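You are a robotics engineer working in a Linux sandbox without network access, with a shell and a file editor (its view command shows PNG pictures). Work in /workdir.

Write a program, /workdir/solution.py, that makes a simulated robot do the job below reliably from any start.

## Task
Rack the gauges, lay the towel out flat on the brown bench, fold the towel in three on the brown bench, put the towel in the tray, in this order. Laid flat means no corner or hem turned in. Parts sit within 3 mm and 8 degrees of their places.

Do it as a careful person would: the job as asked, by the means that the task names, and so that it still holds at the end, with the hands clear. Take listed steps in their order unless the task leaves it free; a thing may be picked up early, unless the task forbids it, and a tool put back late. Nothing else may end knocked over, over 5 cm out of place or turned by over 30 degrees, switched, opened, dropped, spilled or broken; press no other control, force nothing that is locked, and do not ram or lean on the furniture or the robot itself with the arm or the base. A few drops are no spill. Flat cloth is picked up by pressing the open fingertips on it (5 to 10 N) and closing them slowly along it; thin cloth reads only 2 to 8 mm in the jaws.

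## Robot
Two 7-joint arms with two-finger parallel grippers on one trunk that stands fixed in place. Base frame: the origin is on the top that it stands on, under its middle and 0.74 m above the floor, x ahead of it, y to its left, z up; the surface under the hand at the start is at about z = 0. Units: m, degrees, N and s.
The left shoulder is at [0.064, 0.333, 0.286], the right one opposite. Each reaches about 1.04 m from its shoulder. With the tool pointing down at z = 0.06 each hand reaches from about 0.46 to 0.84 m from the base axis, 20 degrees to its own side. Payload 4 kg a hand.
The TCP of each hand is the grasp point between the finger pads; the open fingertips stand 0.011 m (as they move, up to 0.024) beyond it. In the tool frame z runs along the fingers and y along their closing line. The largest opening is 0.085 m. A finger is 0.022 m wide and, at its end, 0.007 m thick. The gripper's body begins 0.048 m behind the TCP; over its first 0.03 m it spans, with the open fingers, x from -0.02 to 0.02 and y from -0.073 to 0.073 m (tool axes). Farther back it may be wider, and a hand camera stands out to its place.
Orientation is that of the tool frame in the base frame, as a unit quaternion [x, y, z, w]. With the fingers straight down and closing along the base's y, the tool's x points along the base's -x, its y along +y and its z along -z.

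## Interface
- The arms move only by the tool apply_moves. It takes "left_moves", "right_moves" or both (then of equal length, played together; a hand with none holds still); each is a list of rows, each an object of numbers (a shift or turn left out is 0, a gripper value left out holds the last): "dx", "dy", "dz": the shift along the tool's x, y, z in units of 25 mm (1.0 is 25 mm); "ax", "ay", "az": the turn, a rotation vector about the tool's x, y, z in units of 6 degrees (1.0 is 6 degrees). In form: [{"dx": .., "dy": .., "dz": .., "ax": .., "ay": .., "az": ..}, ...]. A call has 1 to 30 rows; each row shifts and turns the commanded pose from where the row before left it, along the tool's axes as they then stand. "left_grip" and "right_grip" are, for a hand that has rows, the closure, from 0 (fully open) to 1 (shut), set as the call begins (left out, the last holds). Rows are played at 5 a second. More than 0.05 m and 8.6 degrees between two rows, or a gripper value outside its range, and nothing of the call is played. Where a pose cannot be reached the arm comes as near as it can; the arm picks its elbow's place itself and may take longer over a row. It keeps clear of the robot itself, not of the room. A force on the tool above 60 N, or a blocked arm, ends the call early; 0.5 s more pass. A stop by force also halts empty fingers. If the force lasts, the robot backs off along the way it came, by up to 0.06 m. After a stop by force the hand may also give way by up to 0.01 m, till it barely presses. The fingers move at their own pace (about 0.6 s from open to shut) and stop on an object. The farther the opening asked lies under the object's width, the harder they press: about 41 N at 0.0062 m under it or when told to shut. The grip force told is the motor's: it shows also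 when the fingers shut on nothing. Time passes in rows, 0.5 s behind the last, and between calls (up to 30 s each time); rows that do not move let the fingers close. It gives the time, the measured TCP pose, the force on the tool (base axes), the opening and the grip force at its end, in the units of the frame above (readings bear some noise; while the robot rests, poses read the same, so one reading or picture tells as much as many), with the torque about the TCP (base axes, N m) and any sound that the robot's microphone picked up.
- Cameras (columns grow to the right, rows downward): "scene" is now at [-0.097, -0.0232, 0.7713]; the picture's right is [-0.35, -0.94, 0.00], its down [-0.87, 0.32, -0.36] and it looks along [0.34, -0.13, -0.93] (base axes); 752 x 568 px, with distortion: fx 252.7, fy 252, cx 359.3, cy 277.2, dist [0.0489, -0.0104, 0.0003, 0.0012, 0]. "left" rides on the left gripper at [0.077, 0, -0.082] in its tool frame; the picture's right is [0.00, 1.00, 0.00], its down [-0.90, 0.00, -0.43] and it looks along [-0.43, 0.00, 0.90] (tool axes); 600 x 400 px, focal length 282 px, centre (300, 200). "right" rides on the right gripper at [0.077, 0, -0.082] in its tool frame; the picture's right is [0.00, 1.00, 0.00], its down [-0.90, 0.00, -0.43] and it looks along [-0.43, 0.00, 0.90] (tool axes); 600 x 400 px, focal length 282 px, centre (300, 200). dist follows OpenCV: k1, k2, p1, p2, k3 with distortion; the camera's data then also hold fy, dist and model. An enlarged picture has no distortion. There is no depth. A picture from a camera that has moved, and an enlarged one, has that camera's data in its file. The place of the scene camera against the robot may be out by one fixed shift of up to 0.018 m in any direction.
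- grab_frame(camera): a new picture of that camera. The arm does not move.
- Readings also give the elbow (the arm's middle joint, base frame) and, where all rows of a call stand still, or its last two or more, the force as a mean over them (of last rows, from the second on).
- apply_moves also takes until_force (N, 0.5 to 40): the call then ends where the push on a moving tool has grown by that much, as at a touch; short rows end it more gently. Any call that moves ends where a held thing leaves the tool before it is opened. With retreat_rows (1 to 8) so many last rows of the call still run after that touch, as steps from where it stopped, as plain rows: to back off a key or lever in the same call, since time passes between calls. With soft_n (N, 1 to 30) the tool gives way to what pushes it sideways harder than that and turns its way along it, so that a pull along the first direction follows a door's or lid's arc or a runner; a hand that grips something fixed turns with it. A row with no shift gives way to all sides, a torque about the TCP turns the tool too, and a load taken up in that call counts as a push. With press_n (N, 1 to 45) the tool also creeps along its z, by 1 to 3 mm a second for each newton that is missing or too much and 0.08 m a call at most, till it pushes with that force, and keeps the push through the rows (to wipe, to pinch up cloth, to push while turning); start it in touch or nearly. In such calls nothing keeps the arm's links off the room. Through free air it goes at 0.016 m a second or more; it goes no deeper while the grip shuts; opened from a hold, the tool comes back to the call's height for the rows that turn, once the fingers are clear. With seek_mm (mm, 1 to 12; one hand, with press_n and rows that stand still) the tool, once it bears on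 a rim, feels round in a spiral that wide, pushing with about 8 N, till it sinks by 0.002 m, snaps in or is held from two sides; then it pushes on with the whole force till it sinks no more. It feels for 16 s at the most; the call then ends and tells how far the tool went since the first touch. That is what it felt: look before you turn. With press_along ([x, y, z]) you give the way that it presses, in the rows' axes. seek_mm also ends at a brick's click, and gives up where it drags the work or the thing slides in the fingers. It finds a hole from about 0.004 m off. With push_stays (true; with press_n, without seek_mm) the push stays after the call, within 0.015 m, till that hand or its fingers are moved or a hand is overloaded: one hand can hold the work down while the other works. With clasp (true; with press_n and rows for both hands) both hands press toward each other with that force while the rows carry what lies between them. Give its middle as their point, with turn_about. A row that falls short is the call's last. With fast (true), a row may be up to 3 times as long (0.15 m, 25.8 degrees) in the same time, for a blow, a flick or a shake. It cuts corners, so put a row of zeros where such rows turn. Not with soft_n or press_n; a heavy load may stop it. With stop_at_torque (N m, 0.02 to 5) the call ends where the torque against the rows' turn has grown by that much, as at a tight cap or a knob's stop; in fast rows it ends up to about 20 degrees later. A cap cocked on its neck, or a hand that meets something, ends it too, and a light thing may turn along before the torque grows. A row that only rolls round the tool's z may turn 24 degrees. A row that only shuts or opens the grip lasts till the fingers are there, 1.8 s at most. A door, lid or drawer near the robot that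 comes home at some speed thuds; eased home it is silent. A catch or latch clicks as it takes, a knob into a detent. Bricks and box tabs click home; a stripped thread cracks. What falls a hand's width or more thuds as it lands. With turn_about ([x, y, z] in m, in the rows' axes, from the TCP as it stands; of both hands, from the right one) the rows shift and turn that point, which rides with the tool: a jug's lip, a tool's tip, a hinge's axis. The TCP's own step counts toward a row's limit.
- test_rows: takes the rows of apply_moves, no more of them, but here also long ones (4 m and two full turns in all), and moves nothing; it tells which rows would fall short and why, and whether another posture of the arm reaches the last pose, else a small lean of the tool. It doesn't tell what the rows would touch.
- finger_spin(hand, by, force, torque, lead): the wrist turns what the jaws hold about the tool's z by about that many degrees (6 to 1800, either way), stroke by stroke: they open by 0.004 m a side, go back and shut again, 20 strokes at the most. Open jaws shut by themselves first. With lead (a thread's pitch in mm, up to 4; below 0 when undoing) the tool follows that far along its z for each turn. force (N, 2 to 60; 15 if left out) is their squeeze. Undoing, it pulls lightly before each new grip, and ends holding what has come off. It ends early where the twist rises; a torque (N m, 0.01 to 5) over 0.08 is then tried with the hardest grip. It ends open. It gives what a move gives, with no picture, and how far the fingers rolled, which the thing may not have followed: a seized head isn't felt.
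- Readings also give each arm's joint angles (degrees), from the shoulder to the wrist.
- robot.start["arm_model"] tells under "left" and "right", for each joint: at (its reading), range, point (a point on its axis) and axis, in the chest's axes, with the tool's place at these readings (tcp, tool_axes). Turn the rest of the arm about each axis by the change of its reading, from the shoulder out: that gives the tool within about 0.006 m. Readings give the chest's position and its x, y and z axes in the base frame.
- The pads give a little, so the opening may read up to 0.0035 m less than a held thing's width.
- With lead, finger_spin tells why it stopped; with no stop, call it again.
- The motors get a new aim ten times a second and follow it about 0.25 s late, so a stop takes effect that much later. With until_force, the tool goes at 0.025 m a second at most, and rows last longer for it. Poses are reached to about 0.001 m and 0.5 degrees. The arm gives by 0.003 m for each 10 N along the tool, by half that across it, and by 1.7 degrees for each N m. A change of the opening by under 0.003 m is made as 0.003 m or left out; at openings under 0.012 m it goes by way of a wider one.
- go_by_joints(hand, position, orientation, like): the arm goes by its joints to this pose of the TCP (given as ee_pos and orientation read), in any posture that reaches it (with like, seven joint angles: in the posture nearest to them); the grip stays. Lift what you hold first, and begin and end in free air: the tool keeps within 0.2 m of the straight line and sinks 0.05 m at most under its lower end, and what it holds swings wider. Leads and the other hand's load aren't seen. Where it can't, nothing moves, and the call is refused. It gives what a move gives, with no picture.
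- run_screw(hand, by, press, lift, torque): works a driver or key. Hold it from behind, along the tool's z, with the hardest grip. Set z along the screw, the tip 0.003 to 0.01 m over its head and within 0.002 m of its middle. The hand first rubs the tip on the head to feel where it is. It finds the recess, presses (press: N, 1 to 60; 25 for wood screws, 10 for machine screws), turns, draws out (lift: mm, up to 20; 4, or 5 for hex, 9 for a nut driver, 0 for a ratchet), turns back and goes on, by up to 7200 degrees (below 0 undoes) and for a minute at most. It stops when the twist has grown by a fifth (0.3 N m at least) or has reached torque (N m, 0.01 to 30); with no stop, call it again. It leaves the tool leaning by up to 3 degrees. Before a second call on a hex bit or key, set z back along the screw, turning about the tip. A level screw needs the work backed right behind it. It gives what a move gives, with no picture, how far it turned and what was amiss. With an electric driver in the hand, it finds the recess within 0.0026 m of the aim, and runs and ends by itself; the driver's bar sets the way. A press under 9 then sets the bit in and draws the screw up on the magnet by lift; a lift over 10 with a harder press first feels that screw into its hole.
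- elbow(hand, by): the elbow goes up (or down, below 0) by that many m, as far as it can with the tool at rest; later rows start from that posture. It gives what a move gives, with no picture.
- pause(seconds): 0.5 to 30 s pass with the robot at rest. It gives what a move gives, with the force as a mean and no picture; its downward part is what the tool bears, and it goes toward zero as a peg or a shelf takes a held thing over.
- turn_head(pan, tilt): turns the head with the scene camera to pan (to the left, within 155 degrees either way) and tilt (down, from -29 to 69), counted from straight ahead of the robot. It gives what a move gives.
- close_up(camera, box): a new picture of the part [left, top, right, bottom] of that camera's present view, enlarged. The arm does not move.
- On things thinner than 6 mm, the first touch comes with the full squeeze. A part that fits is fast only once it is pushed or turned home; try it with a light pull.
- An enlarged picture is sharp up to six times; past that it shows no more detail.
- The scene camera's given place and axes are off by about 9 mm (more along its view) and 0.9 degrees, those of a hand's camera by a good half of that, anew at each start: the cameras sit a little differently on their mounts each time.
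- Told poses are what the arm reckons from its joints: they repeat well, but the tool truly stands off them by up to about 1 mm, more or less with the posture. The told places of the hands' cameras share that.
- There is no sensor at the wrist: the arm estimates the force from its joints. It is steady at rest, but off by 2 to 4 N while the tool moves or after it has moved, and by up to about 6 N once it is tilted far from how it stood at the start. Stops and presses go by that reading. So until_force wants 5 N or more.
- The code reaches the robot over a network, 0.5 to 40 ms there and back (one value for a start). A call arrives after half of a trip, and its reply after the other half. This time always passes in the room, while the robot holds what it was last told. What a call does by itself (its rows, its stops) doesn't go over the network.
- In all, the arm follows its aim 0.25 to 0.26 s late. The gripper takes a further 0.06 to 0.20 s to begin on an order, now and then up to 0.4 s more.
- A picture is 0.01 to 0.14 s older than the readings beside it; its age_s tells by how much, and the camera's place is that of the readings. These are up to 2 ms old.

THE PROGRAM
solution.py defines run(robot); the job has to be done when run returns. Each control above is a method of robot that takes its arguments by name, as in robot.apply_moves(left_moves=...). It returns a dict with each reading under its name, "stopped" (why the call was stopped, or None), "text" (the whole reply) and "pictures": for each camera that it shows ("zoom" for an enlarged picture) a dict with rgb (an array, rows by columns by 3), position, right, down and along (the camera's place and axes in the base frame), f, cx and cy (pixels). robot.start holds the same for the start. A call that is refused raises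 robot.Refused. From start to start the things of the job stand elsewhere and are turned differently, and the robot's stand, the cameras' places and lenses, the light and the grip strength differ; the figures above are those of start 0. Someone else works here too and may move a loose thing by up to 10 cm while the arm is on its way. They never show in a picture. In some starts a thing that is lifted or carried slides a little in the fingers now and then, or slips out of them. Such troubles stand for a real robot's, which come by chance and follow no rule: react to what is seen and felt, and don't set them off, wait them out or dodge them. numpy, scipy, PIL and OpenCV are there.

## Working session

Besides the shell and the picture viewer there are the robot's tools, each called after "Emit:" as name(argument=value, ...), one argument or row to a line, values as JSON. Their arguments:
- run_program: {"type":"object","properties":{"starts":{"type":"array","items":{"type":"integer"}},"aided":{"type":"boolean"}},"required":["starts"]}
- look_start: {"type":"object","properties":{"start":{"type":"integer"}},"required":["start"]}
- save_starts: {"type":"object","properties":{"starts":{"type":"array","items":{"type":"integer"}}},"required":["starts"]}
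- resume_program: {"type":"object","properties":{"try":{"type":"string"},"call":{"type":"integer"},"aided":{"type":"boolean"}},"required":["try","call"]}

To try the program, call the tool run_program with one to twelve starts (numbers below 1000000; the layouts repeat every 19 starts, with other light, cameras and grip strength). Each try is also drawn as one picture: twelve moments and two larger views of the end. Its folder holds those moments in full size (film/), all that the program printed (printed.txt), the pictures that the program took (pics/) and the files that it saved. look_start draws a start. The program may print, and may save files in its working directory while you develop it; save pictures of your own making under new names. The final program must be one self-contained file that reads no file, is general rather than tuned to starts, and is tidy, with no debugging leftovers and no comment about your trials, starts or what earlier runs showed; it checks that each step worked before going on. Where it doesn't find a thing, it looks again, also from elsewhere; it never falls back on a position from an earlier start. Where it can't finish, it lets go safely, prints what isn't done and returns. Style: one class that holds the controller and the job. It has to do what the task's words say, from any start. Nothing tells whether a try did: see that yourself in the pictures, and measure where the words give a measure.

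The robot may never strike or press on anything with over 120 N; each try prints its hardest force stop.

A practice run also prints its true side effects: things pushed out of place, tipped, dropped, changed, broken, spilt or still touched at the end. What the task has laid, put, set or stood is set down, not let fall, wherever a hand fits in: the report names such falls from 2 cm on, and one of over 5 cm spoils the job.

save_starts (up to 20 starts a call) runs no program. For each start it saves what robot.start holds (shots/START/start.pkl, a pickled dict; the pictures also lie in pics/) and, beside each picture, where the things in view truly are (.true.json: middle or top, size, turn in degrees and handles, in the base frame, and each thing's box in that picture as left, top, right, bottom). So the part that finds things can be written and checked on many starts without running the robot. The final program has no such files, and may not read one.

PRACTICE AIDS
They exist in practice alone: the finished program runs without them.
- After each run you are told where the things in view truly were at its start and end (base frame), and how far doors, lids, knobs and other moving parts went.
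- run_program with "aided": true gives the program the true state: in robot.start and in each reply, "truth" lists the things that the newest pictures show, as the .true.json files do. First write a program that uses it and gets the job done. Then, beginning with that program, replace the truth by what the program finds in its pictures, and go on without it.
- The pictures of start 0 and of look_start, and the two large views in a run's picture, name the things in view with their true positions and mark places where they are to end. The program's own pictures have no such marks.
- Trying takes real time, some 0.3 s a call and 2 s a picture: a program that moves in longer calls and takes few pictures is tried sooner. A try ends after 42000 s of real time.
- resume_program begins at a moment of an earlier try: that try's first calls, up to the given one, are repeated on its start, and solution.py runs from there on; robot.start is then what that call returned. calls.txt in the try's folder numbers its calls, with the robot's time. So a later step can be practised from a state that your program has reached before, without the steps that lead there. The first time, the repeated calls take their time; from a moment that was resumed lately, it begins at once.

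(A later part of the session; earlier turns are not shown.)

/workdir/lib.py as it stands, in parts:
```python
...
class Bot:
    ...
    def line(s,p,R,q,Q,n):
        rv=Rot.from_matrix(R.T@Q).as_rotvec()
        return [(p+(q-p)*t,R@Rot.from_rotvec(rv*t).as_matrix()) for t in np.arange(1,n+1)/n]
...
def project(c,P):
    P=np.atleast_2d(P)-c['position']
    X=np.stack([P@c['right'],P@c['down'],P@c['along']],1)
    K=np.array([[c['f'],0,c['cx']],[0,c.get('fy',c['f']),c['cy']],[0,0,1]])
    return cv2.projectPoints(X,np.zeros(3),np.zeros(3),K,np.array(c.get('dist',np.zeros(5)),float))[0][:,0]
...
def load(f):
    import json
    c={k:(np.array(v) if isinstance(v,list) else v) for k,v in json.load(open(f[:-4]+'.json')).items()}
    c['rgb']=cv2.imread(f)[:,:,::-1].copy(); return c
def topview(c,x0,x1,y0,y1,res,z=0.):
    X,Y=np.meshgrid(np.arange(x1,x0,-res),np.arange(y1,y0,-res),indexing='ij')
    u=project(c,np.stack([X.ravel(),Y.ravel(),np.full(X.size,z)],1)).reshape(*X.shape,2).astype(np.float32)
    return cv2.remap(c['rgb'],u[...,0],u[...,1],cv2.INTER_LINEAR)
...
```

View /workdir/v/a.png

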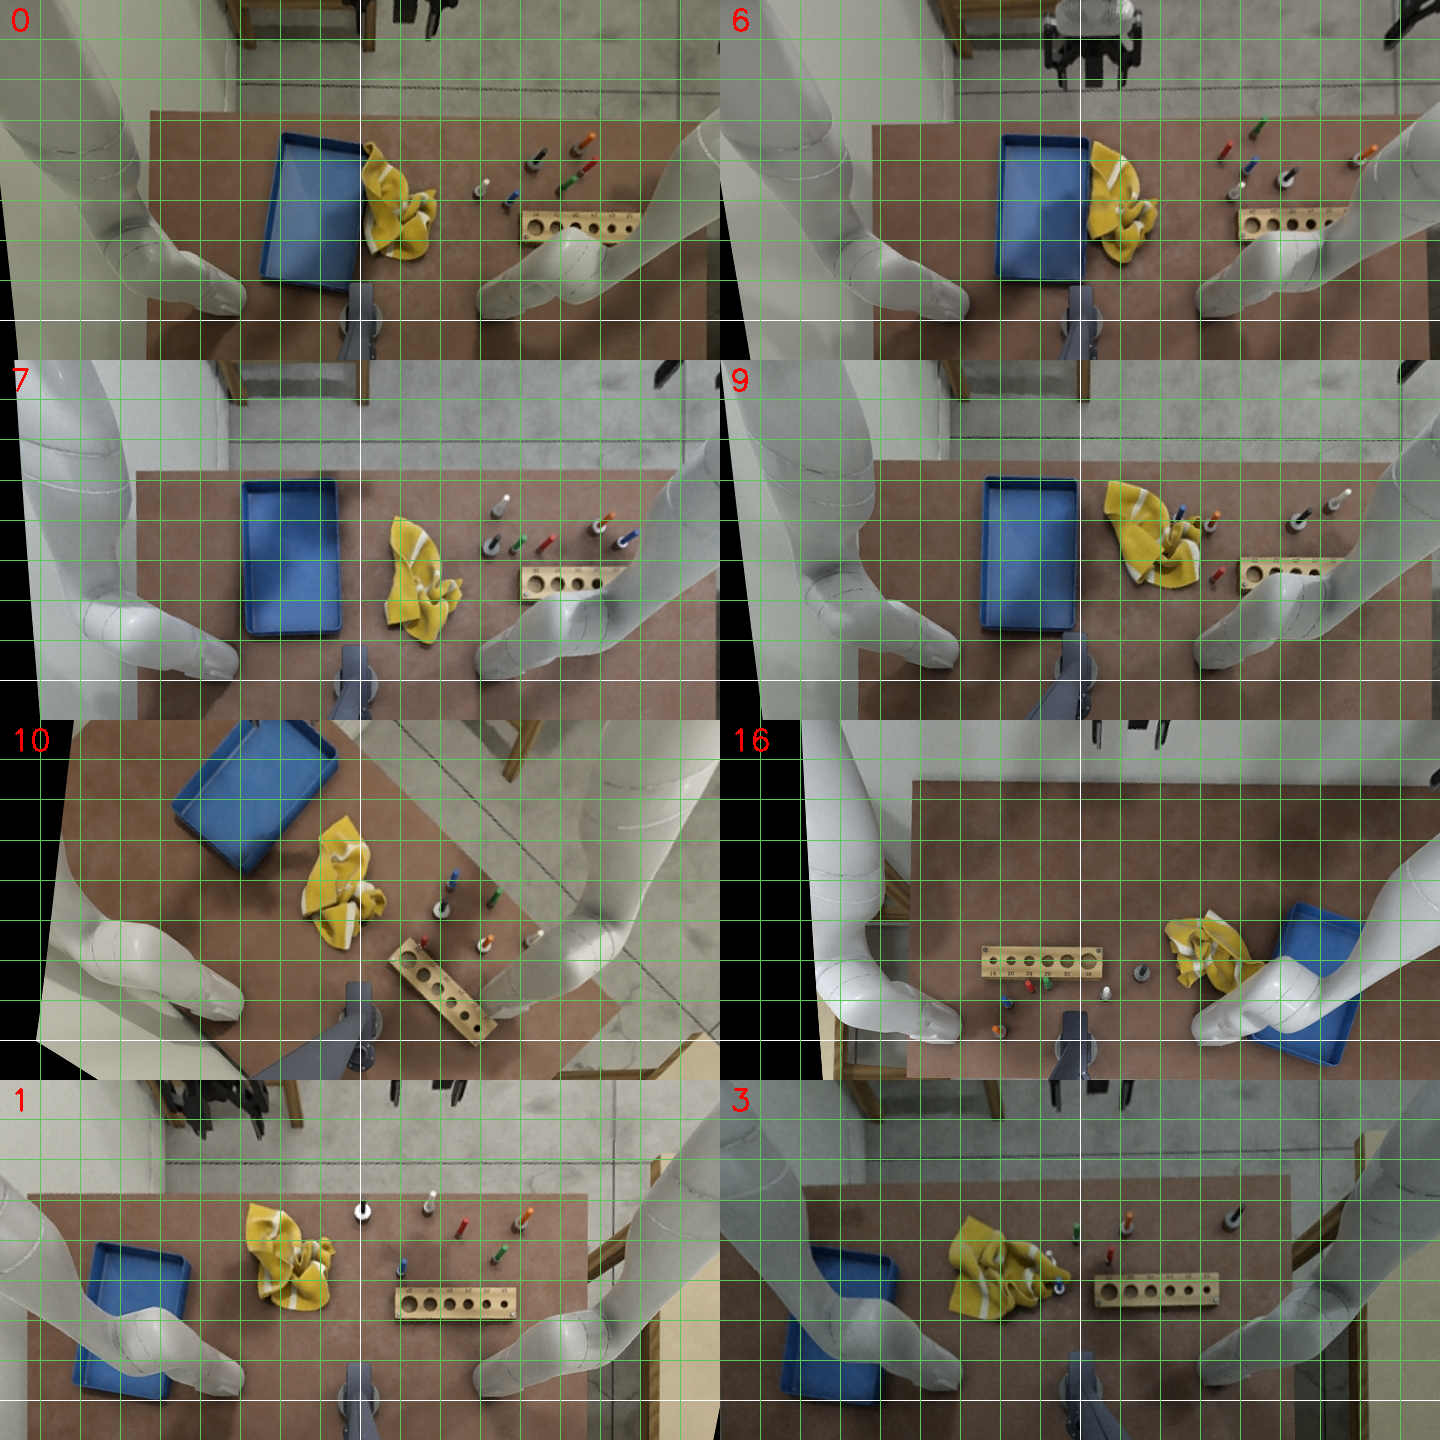

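```bash
cd /workdir; python3 - <<'EOF'
from lib import *
ims=[]
for f in ['runs/002_start1/pics/005_right.png','runs/004_start13/pics/014_right.png','shots/16/pics/000_left.png']:
    c=load(f); im=c['rgb'][220:400,60:540,::-1].astype(float)
    im=(255*(im/255)**0.6).astype(np.uint8)
    im=cv2.resize(im,None,fx=3,fy=3,interpolation=cv2.INTER_CUBIC)
    # nominal model
    cam=dict(position=np.array([0.077,0,-0.082]),right=np.array([0,1.,0]),down=np.array([-0.9022,0,-0.4313]),along=np.array([-0.4313,0,0.9022]),f=c['f'],cx=300,cy=200)
    for s in (-1,1):
        for x in (-0.011,0.011):
            for y in (0.0426,0.0496):
                for z in (0.011,-0.0265):
                    u=project(cam,[x,s*y,z])[0]; cv2.circle(im,(int((u[0]-60)*3),int((u[1]-220)*3)),3,(0,0,255),-1)
    ims.append(im); print(c['f'],c['cx'],c['cy'])
cv2.imwrite('v/a.png',np.vstack(ims))
import pickle
for s in range(19):
    d=pickle.load(open(f'shots/{s}/start.pkl','rb'))
    for h in H:
        c=d['pictures'][h]; R=Rot.from_quat(d[h+'_orientation']).as_matrix()
        if s<4: print(s,h,c['f'],c['cx'],c['cy'],(R.T@(c['position']-d[h+'_ee_pos'])).round(4),(R.T@c['along']).round(4),d[h+'_width'])
EOF
```

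```text
281.5 300.0 200.0
281.5 300.0 200.0
281.5 300.0 200.0
0 left 281.5 300.0 200.0 [ 0.0768  0.0005 -0.0815] [-4.311e-01  5.000e-04  9.024e-01] 0.0853
0 right 281.5 300.0 200.0 [ 0.0772  0.0002 -0.0818] [-4.301e-01  4.000e-04  9.028e-01] 0.0853
1 left 281.5 300.0 200.0 [ 0.0761 -0.0007 -0.0813] [-4.299e-01 -8.000e-04  9.030e-01] 0.0851
1 right 281.5 300.0 200.0 [ 0.0759  0.0001 -0.0821] [-4.293e-01  4.000e-04  9.031e-01] 0.0851
2 left 281.5 300.0 200.0 [ 0.0771  0.0005 -0.0813] [-0.4303  0.0012  0.9027] 0.0853
2 right 281.5 300.0 200.0 [ 0.0774  0.0001 -0.0819] [-0.4302  0.0022  0.9028] 0.0853
3 left 281.5 300.0 200.0 [ 0.0775  0.     -0.0814] [-4.300e-01  7.000e-04  9.028e-01] 0.0851
3 right 281.5 300.0 200.0 [ 0.0771 -0.0005 -0.0818] [-4.291e-01  7.000e-04  9.033e-01] 0.0851
```

View /workdir/v/a.png

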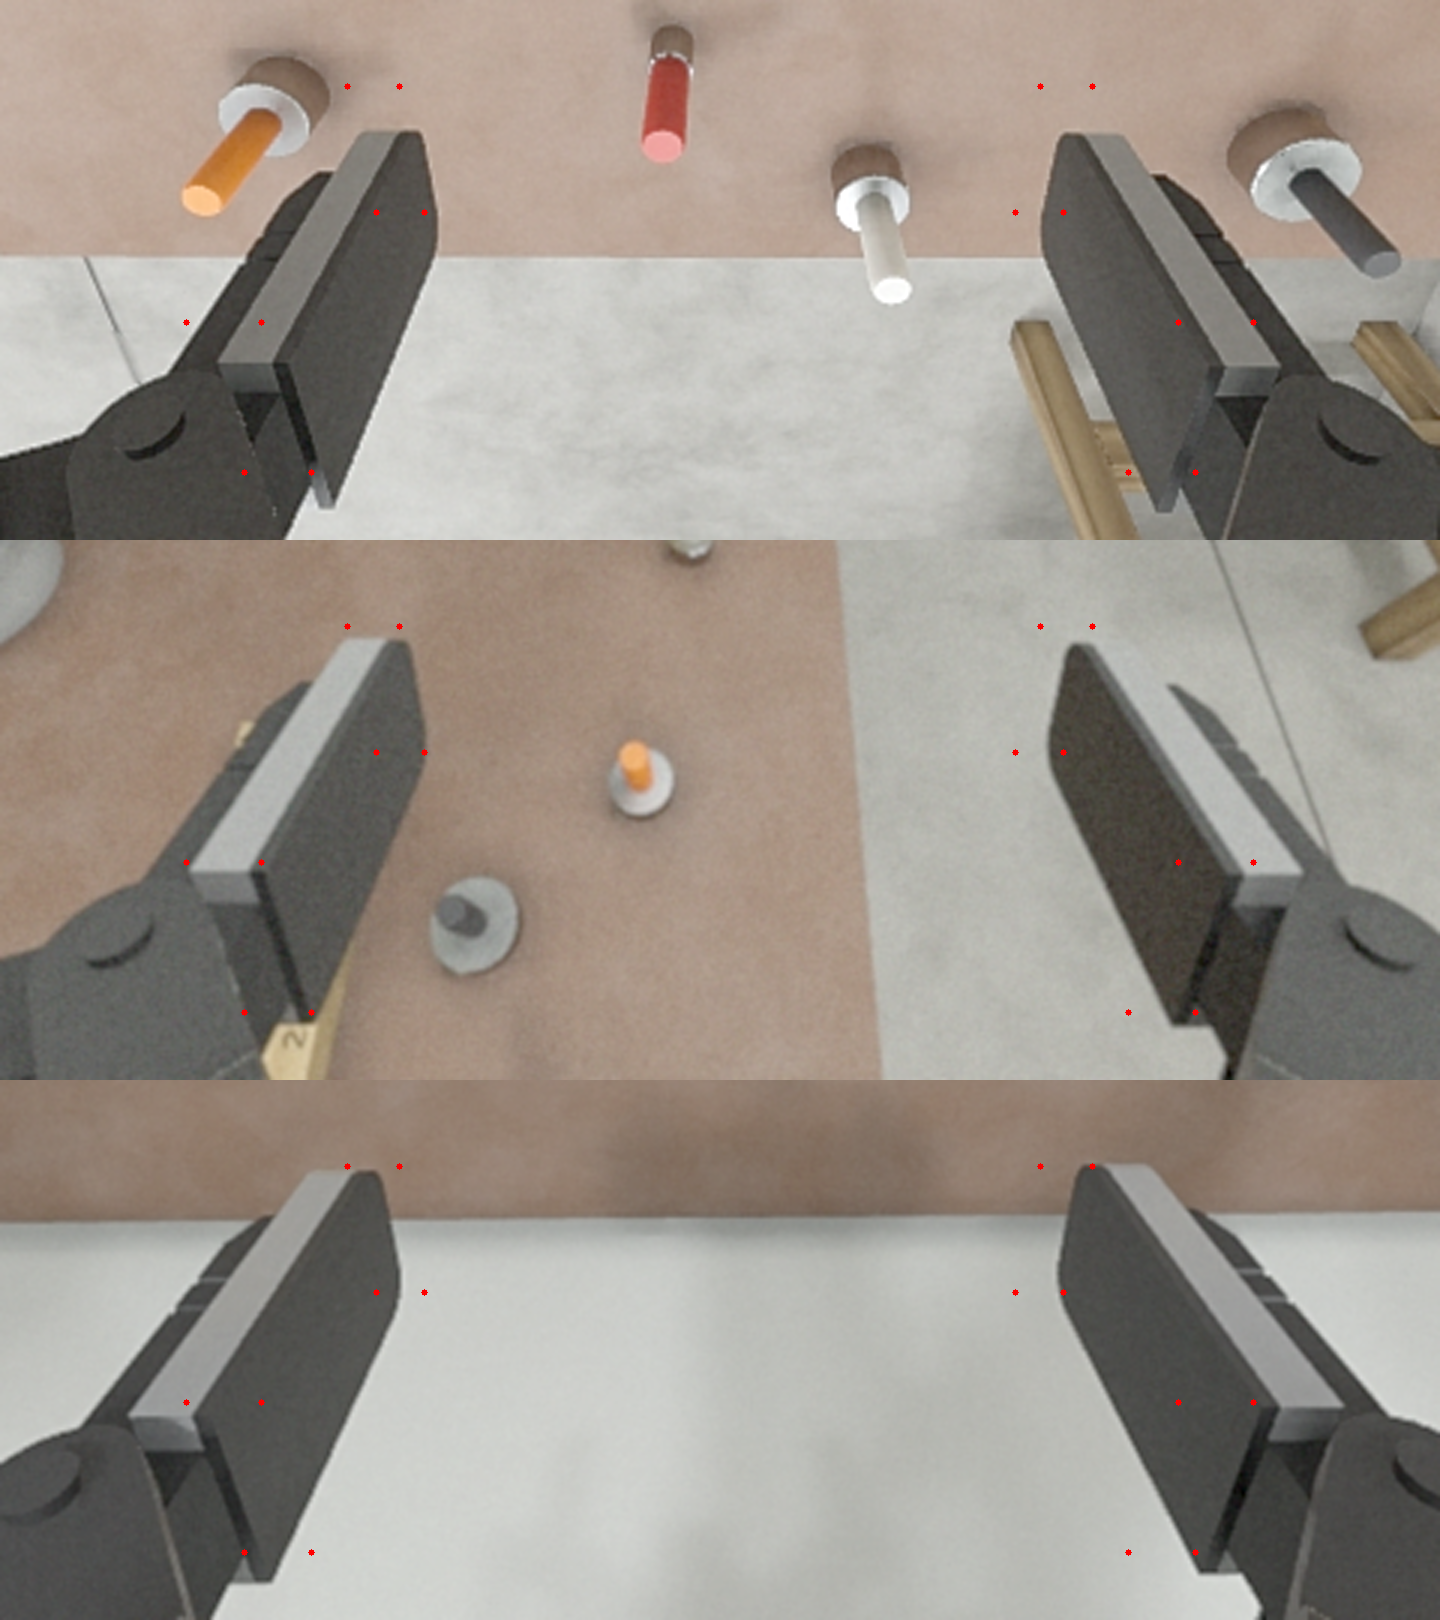

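```bash
cd /workdir; python3 - <<'EOF'
from lib import *
c=load('runs/002_start1/pics/006_zoom.png'); s=load('runs/002_start1/pics/001_zoom.png')
a=topview(c,0.17,0.29,-0.40,-0.06,0.00025,0.03); b=topview(s,0.17,0.29,-0.40,-0.06,0.00025,0.03)
im=np.vstack([a,b])[:,:,::-1].copy()
for i in range(0,1360,40): cv2.line(im,(i,470),(i,490 if i%200 else 510),(0,0,255),1)
cv2.imwrite('v/a.png',im)
EOF
```

```text
(no output)
```

View /workdir/v/a.png

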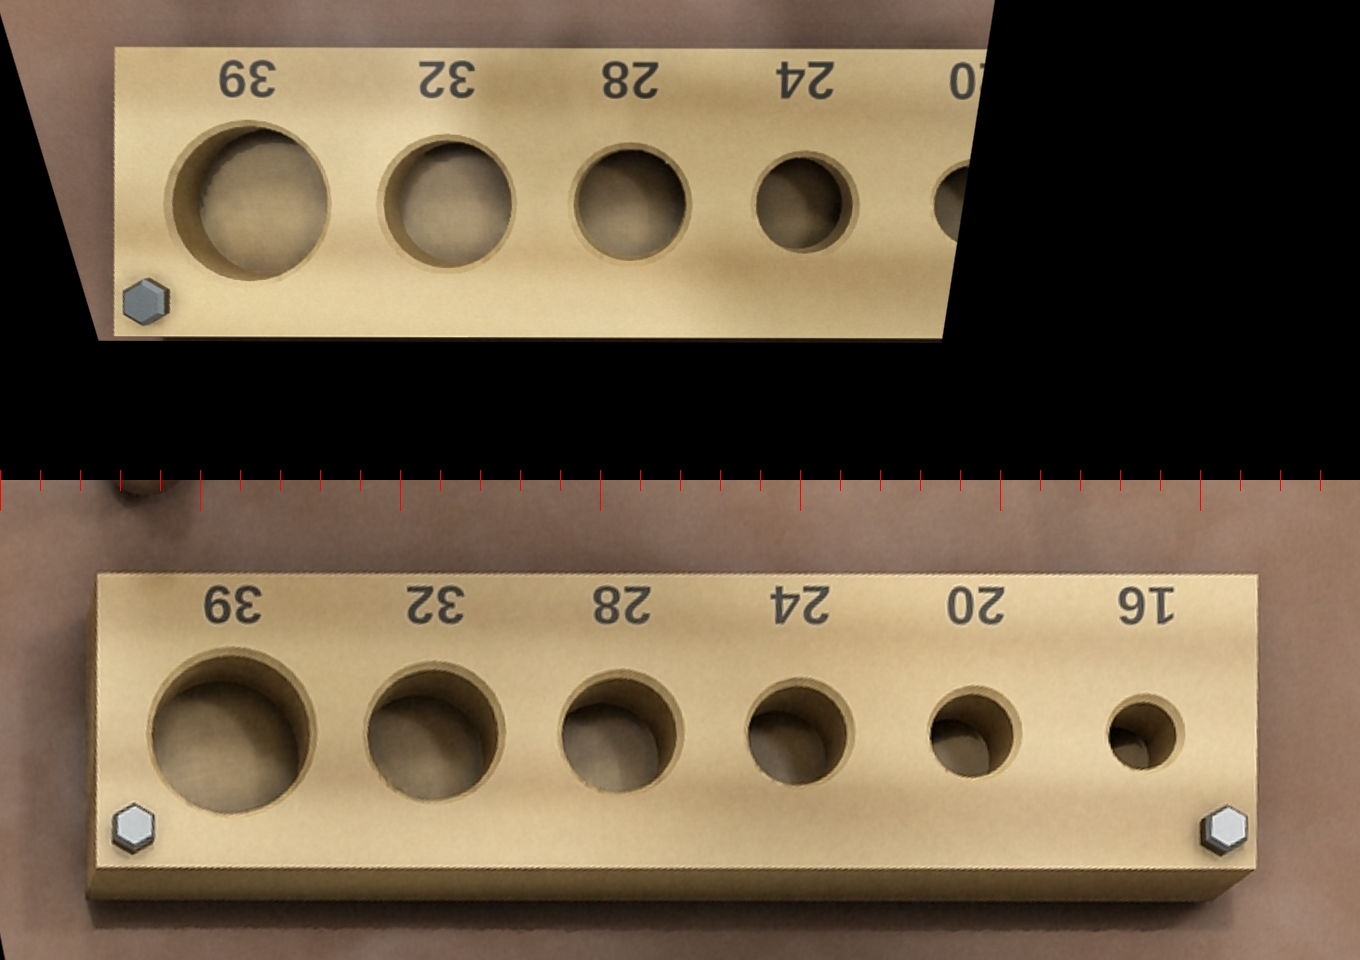

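```bash
cd /workdir; cat > t_fing.py <<'EOF'
from lib import *
import pickle, json
from scipy.optimize import minimize
def proj(c,P):
    X=(P-c['position'])@c['axes'].T
    return X[...,:2]/X[...,2:]*c['f']+[c['cx']-.5,c['cy']-.5]
def contrast(img,uv,d):
    mid=uv.mean(-2); t=uv[...,1,:]-uv[...,0,:]; n=t[...,::-1]*[1,-1]/np.linalg.norm(t,axis=-1,keepdims=True)
    a,b=(cv2.remap(img,(mid+s*d*n).astype(np.float32),None,cv2.INTER_LINEAR,borderMode=cv2.BORDER_REPLICATE) for s in(1,-1))
    return np.sqrt(np.linalg.norm(a-b,axis=-1)+0.02).mean(-1)
def seg(a,b,n):
    p=np.linspace(a,b,n+1); return np.stack([p[:-1],p[1:]],1)
def pads(g,w=0.0852):
    xf,zt,zt2,y1,y2,zr,yi=g; out=[]
    for s in(-1,1):
        y=lambda v:s*(w/2+v)
        out+=[seg([xf,y(yi),-0.022],[xf,y(yi),0.006],14),seg([-0.007,y(yi),zt],[0.008,y(yi),zt],10),seg([0.011,y(0.001),zt2],[0.011,y(0.006),zt2],8),
              seg([0.011,y(y1),-0.024],[0.011,y(y1),0.009],12),seg([0.011,y(y2),-0.024],[0.011,y(y2),0.009],12),seg([0.011,y(0.002),zr],[0.011,y(0.006),zr],6)]
    return np.concatenate(out)
NOM=dict(position=np.array([0.077,0,-0.0817]),axes=np.array([[0,1.,0],[-0.9028,0,-0.4301],[-0.4301,0,0.9028]]),f=281.5,cx=300,cy=200)
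SIG=np.array([.004,.004,.006,.006,.006,.006])
def view(m,S):
    X=(S-NOM['position'])@NOM['axes'].T
    X=X[None]-m[:,None,None,:3]; X=X-np.cross(m[:,None,None,3:],X)
    return X[...,:2]/X[...,2:]*281.5+[299.5,199.5]
def fit(rgb,S):
    rng=np.random.default_rng(0); img0=np.log(rgb.astype(np.float32)+12)
    m=np.zeros(6); C=np.diag(SIG**2)
    for d,n in((5,3000),(4,800),(3,500),(2,400),(2,400),(1.3,400),(1.3,400),(1,400),(1,400),(1,400),(1,400),(1,400)):
        img=cv2.GaussianBlur(img0,(0,0),d*.6)
        M=rng.multivariate_normal(m,C,n); sc=contrast(img,view(M,S),d)-0.0004*((M/SIG)**2).sum(1)
        E=M[np.argsort(-sc)[:25]]; m=E.mean(0); C=np.cov(E.T)*1.5+np.diag(SIG**2)*1e-5
    return m,sc.max()
if __name__=='__main__':
    pics=[(s,h,pickle.load(open(f'shots/{s}/start.pkl','rb'))['pictures'][h]) for s in range(19) for h in H]
    g=np.array([-0.011,0.011,0.011,0.001,0.0072,-0.0265,0.0])
    imgs=[cv2.GaussianBlur(np.log(p['rgb'].astype(np.float32)+12),(0,0),.6) for _,_,p in pics]
    for it in range(3):
        t=time.time(); R=[fit(p['rgb'],pads(g)) for _,_,p in pics]; M=np.array([r[0] for r in R])
        print(time.time()-t,'mean',(M.mean(0)*1000).round(2),'sd',(M.std(0)*1000).round(2),np.round([r[1] for r in R],2))
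        f=lambda x:-sum(contrast(i,view(m[None],pads(x/1000)),1)[0] for i,m in zip(imgs,M))
        r=minimize(f,g*1000,method='Powell',bounds=[(v-.8,v+.8) for v in g*1000]); g=r.x/1000; print(r.x.round(2),r.fun)
    pickle.dump((g,M),open('v/mounts.pkl','wb'))
    ims=[]
    for k in (0,5,13,26):
        im=cv2.resize((255*(pics[k][2]['rgb'][230:400,100:500,::-1]/255)**.6).astype(np.uint8),None,fx=2,fy=2,interpolation=cv2.INTER_CUBIC)
        for u in view(M[k][None],pads(g))[0].mean(1): cv2.circle(im,(int((u[0]-100+.5)*2),int((u[1]-230+.5)*2)),1,(0,0,255),-1)
        ims.append(im)
    cv2.imwrite('v/a.png',np.vstack([np.hstack(ims[:2]),np.hstack(ims[2:])]))
EOF
python3 t_fing.py
```

```text
15.819596290588379 mean [-0.2   1.26  2.78  8.47 -1.73 -0.46] sd [2.81 2.83 6.32 6.5  5.83 7.28] [0.84 0.88 0.86 0.85 0.84 0.84 0.9  0.83 0.86 0.89 0.88 0.85 0.83 0.87
 0.84 0.84 0.87 0.86 0.89 0.83 0.85 0.8  0.95 0.84 0.79 0.91 0.85 0.84
 0.78 0.88 0.83 0.86 0.88 0.87 0.88 0.87 0.83 0.9 ]
[-10.85  11.02  10.94   1.34   6.55 -26.48  -0.  ] -36.74559
14.981777667999268 mean [-0.47  1.39  2.79 10.1   0.18 -0.88] sd [2.73 2.79 6.24 5.79 4.18 6.85] [0.97 1.01 1.02 1.01 0.98 0.93 1.02 0.91 1.   1.07 1.06 0.93 1.03 0.99
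 1.   1.   1.06 0.94 1.03 0.95 1.   0.9  1.16 0.94 0.85 1.05 0.96 0.93
 0.86 1.02 0.93 1.02 1.02 0.96 1.01 1.04 0.95 1.05]
[-1.083e+01  1.108e+01  1.093e+01  1.380e+00  6.560e+00 -2.647e+01
 -1.000e-02] -37.702953
16.246771812438965 mean [-0.54  1.45  2.8  11.27  0.45 -1.42] sd [2.74 2.83 6.33 5.21 4.59 6.54] [0.97 1.   1.02 1.01 0.99 0.93 1.02 0.91 1.01 1.07 1.06 0.93 1.04 0.99
 1.   1.   1.06 0.93 1.03 0.95 1.   0.9  1.16 0.94 0.85 1.05 0.96 0.93
 0.84 1.02 0.93 1.01 1.02 0.96 1.01 1.04 0.94 1.06]
[-1.081e+01  1.111e+01  1.090e+01  1.400e+00  6.580e+00 -2.645e+01
 -1.000e-02] -37.67614
```

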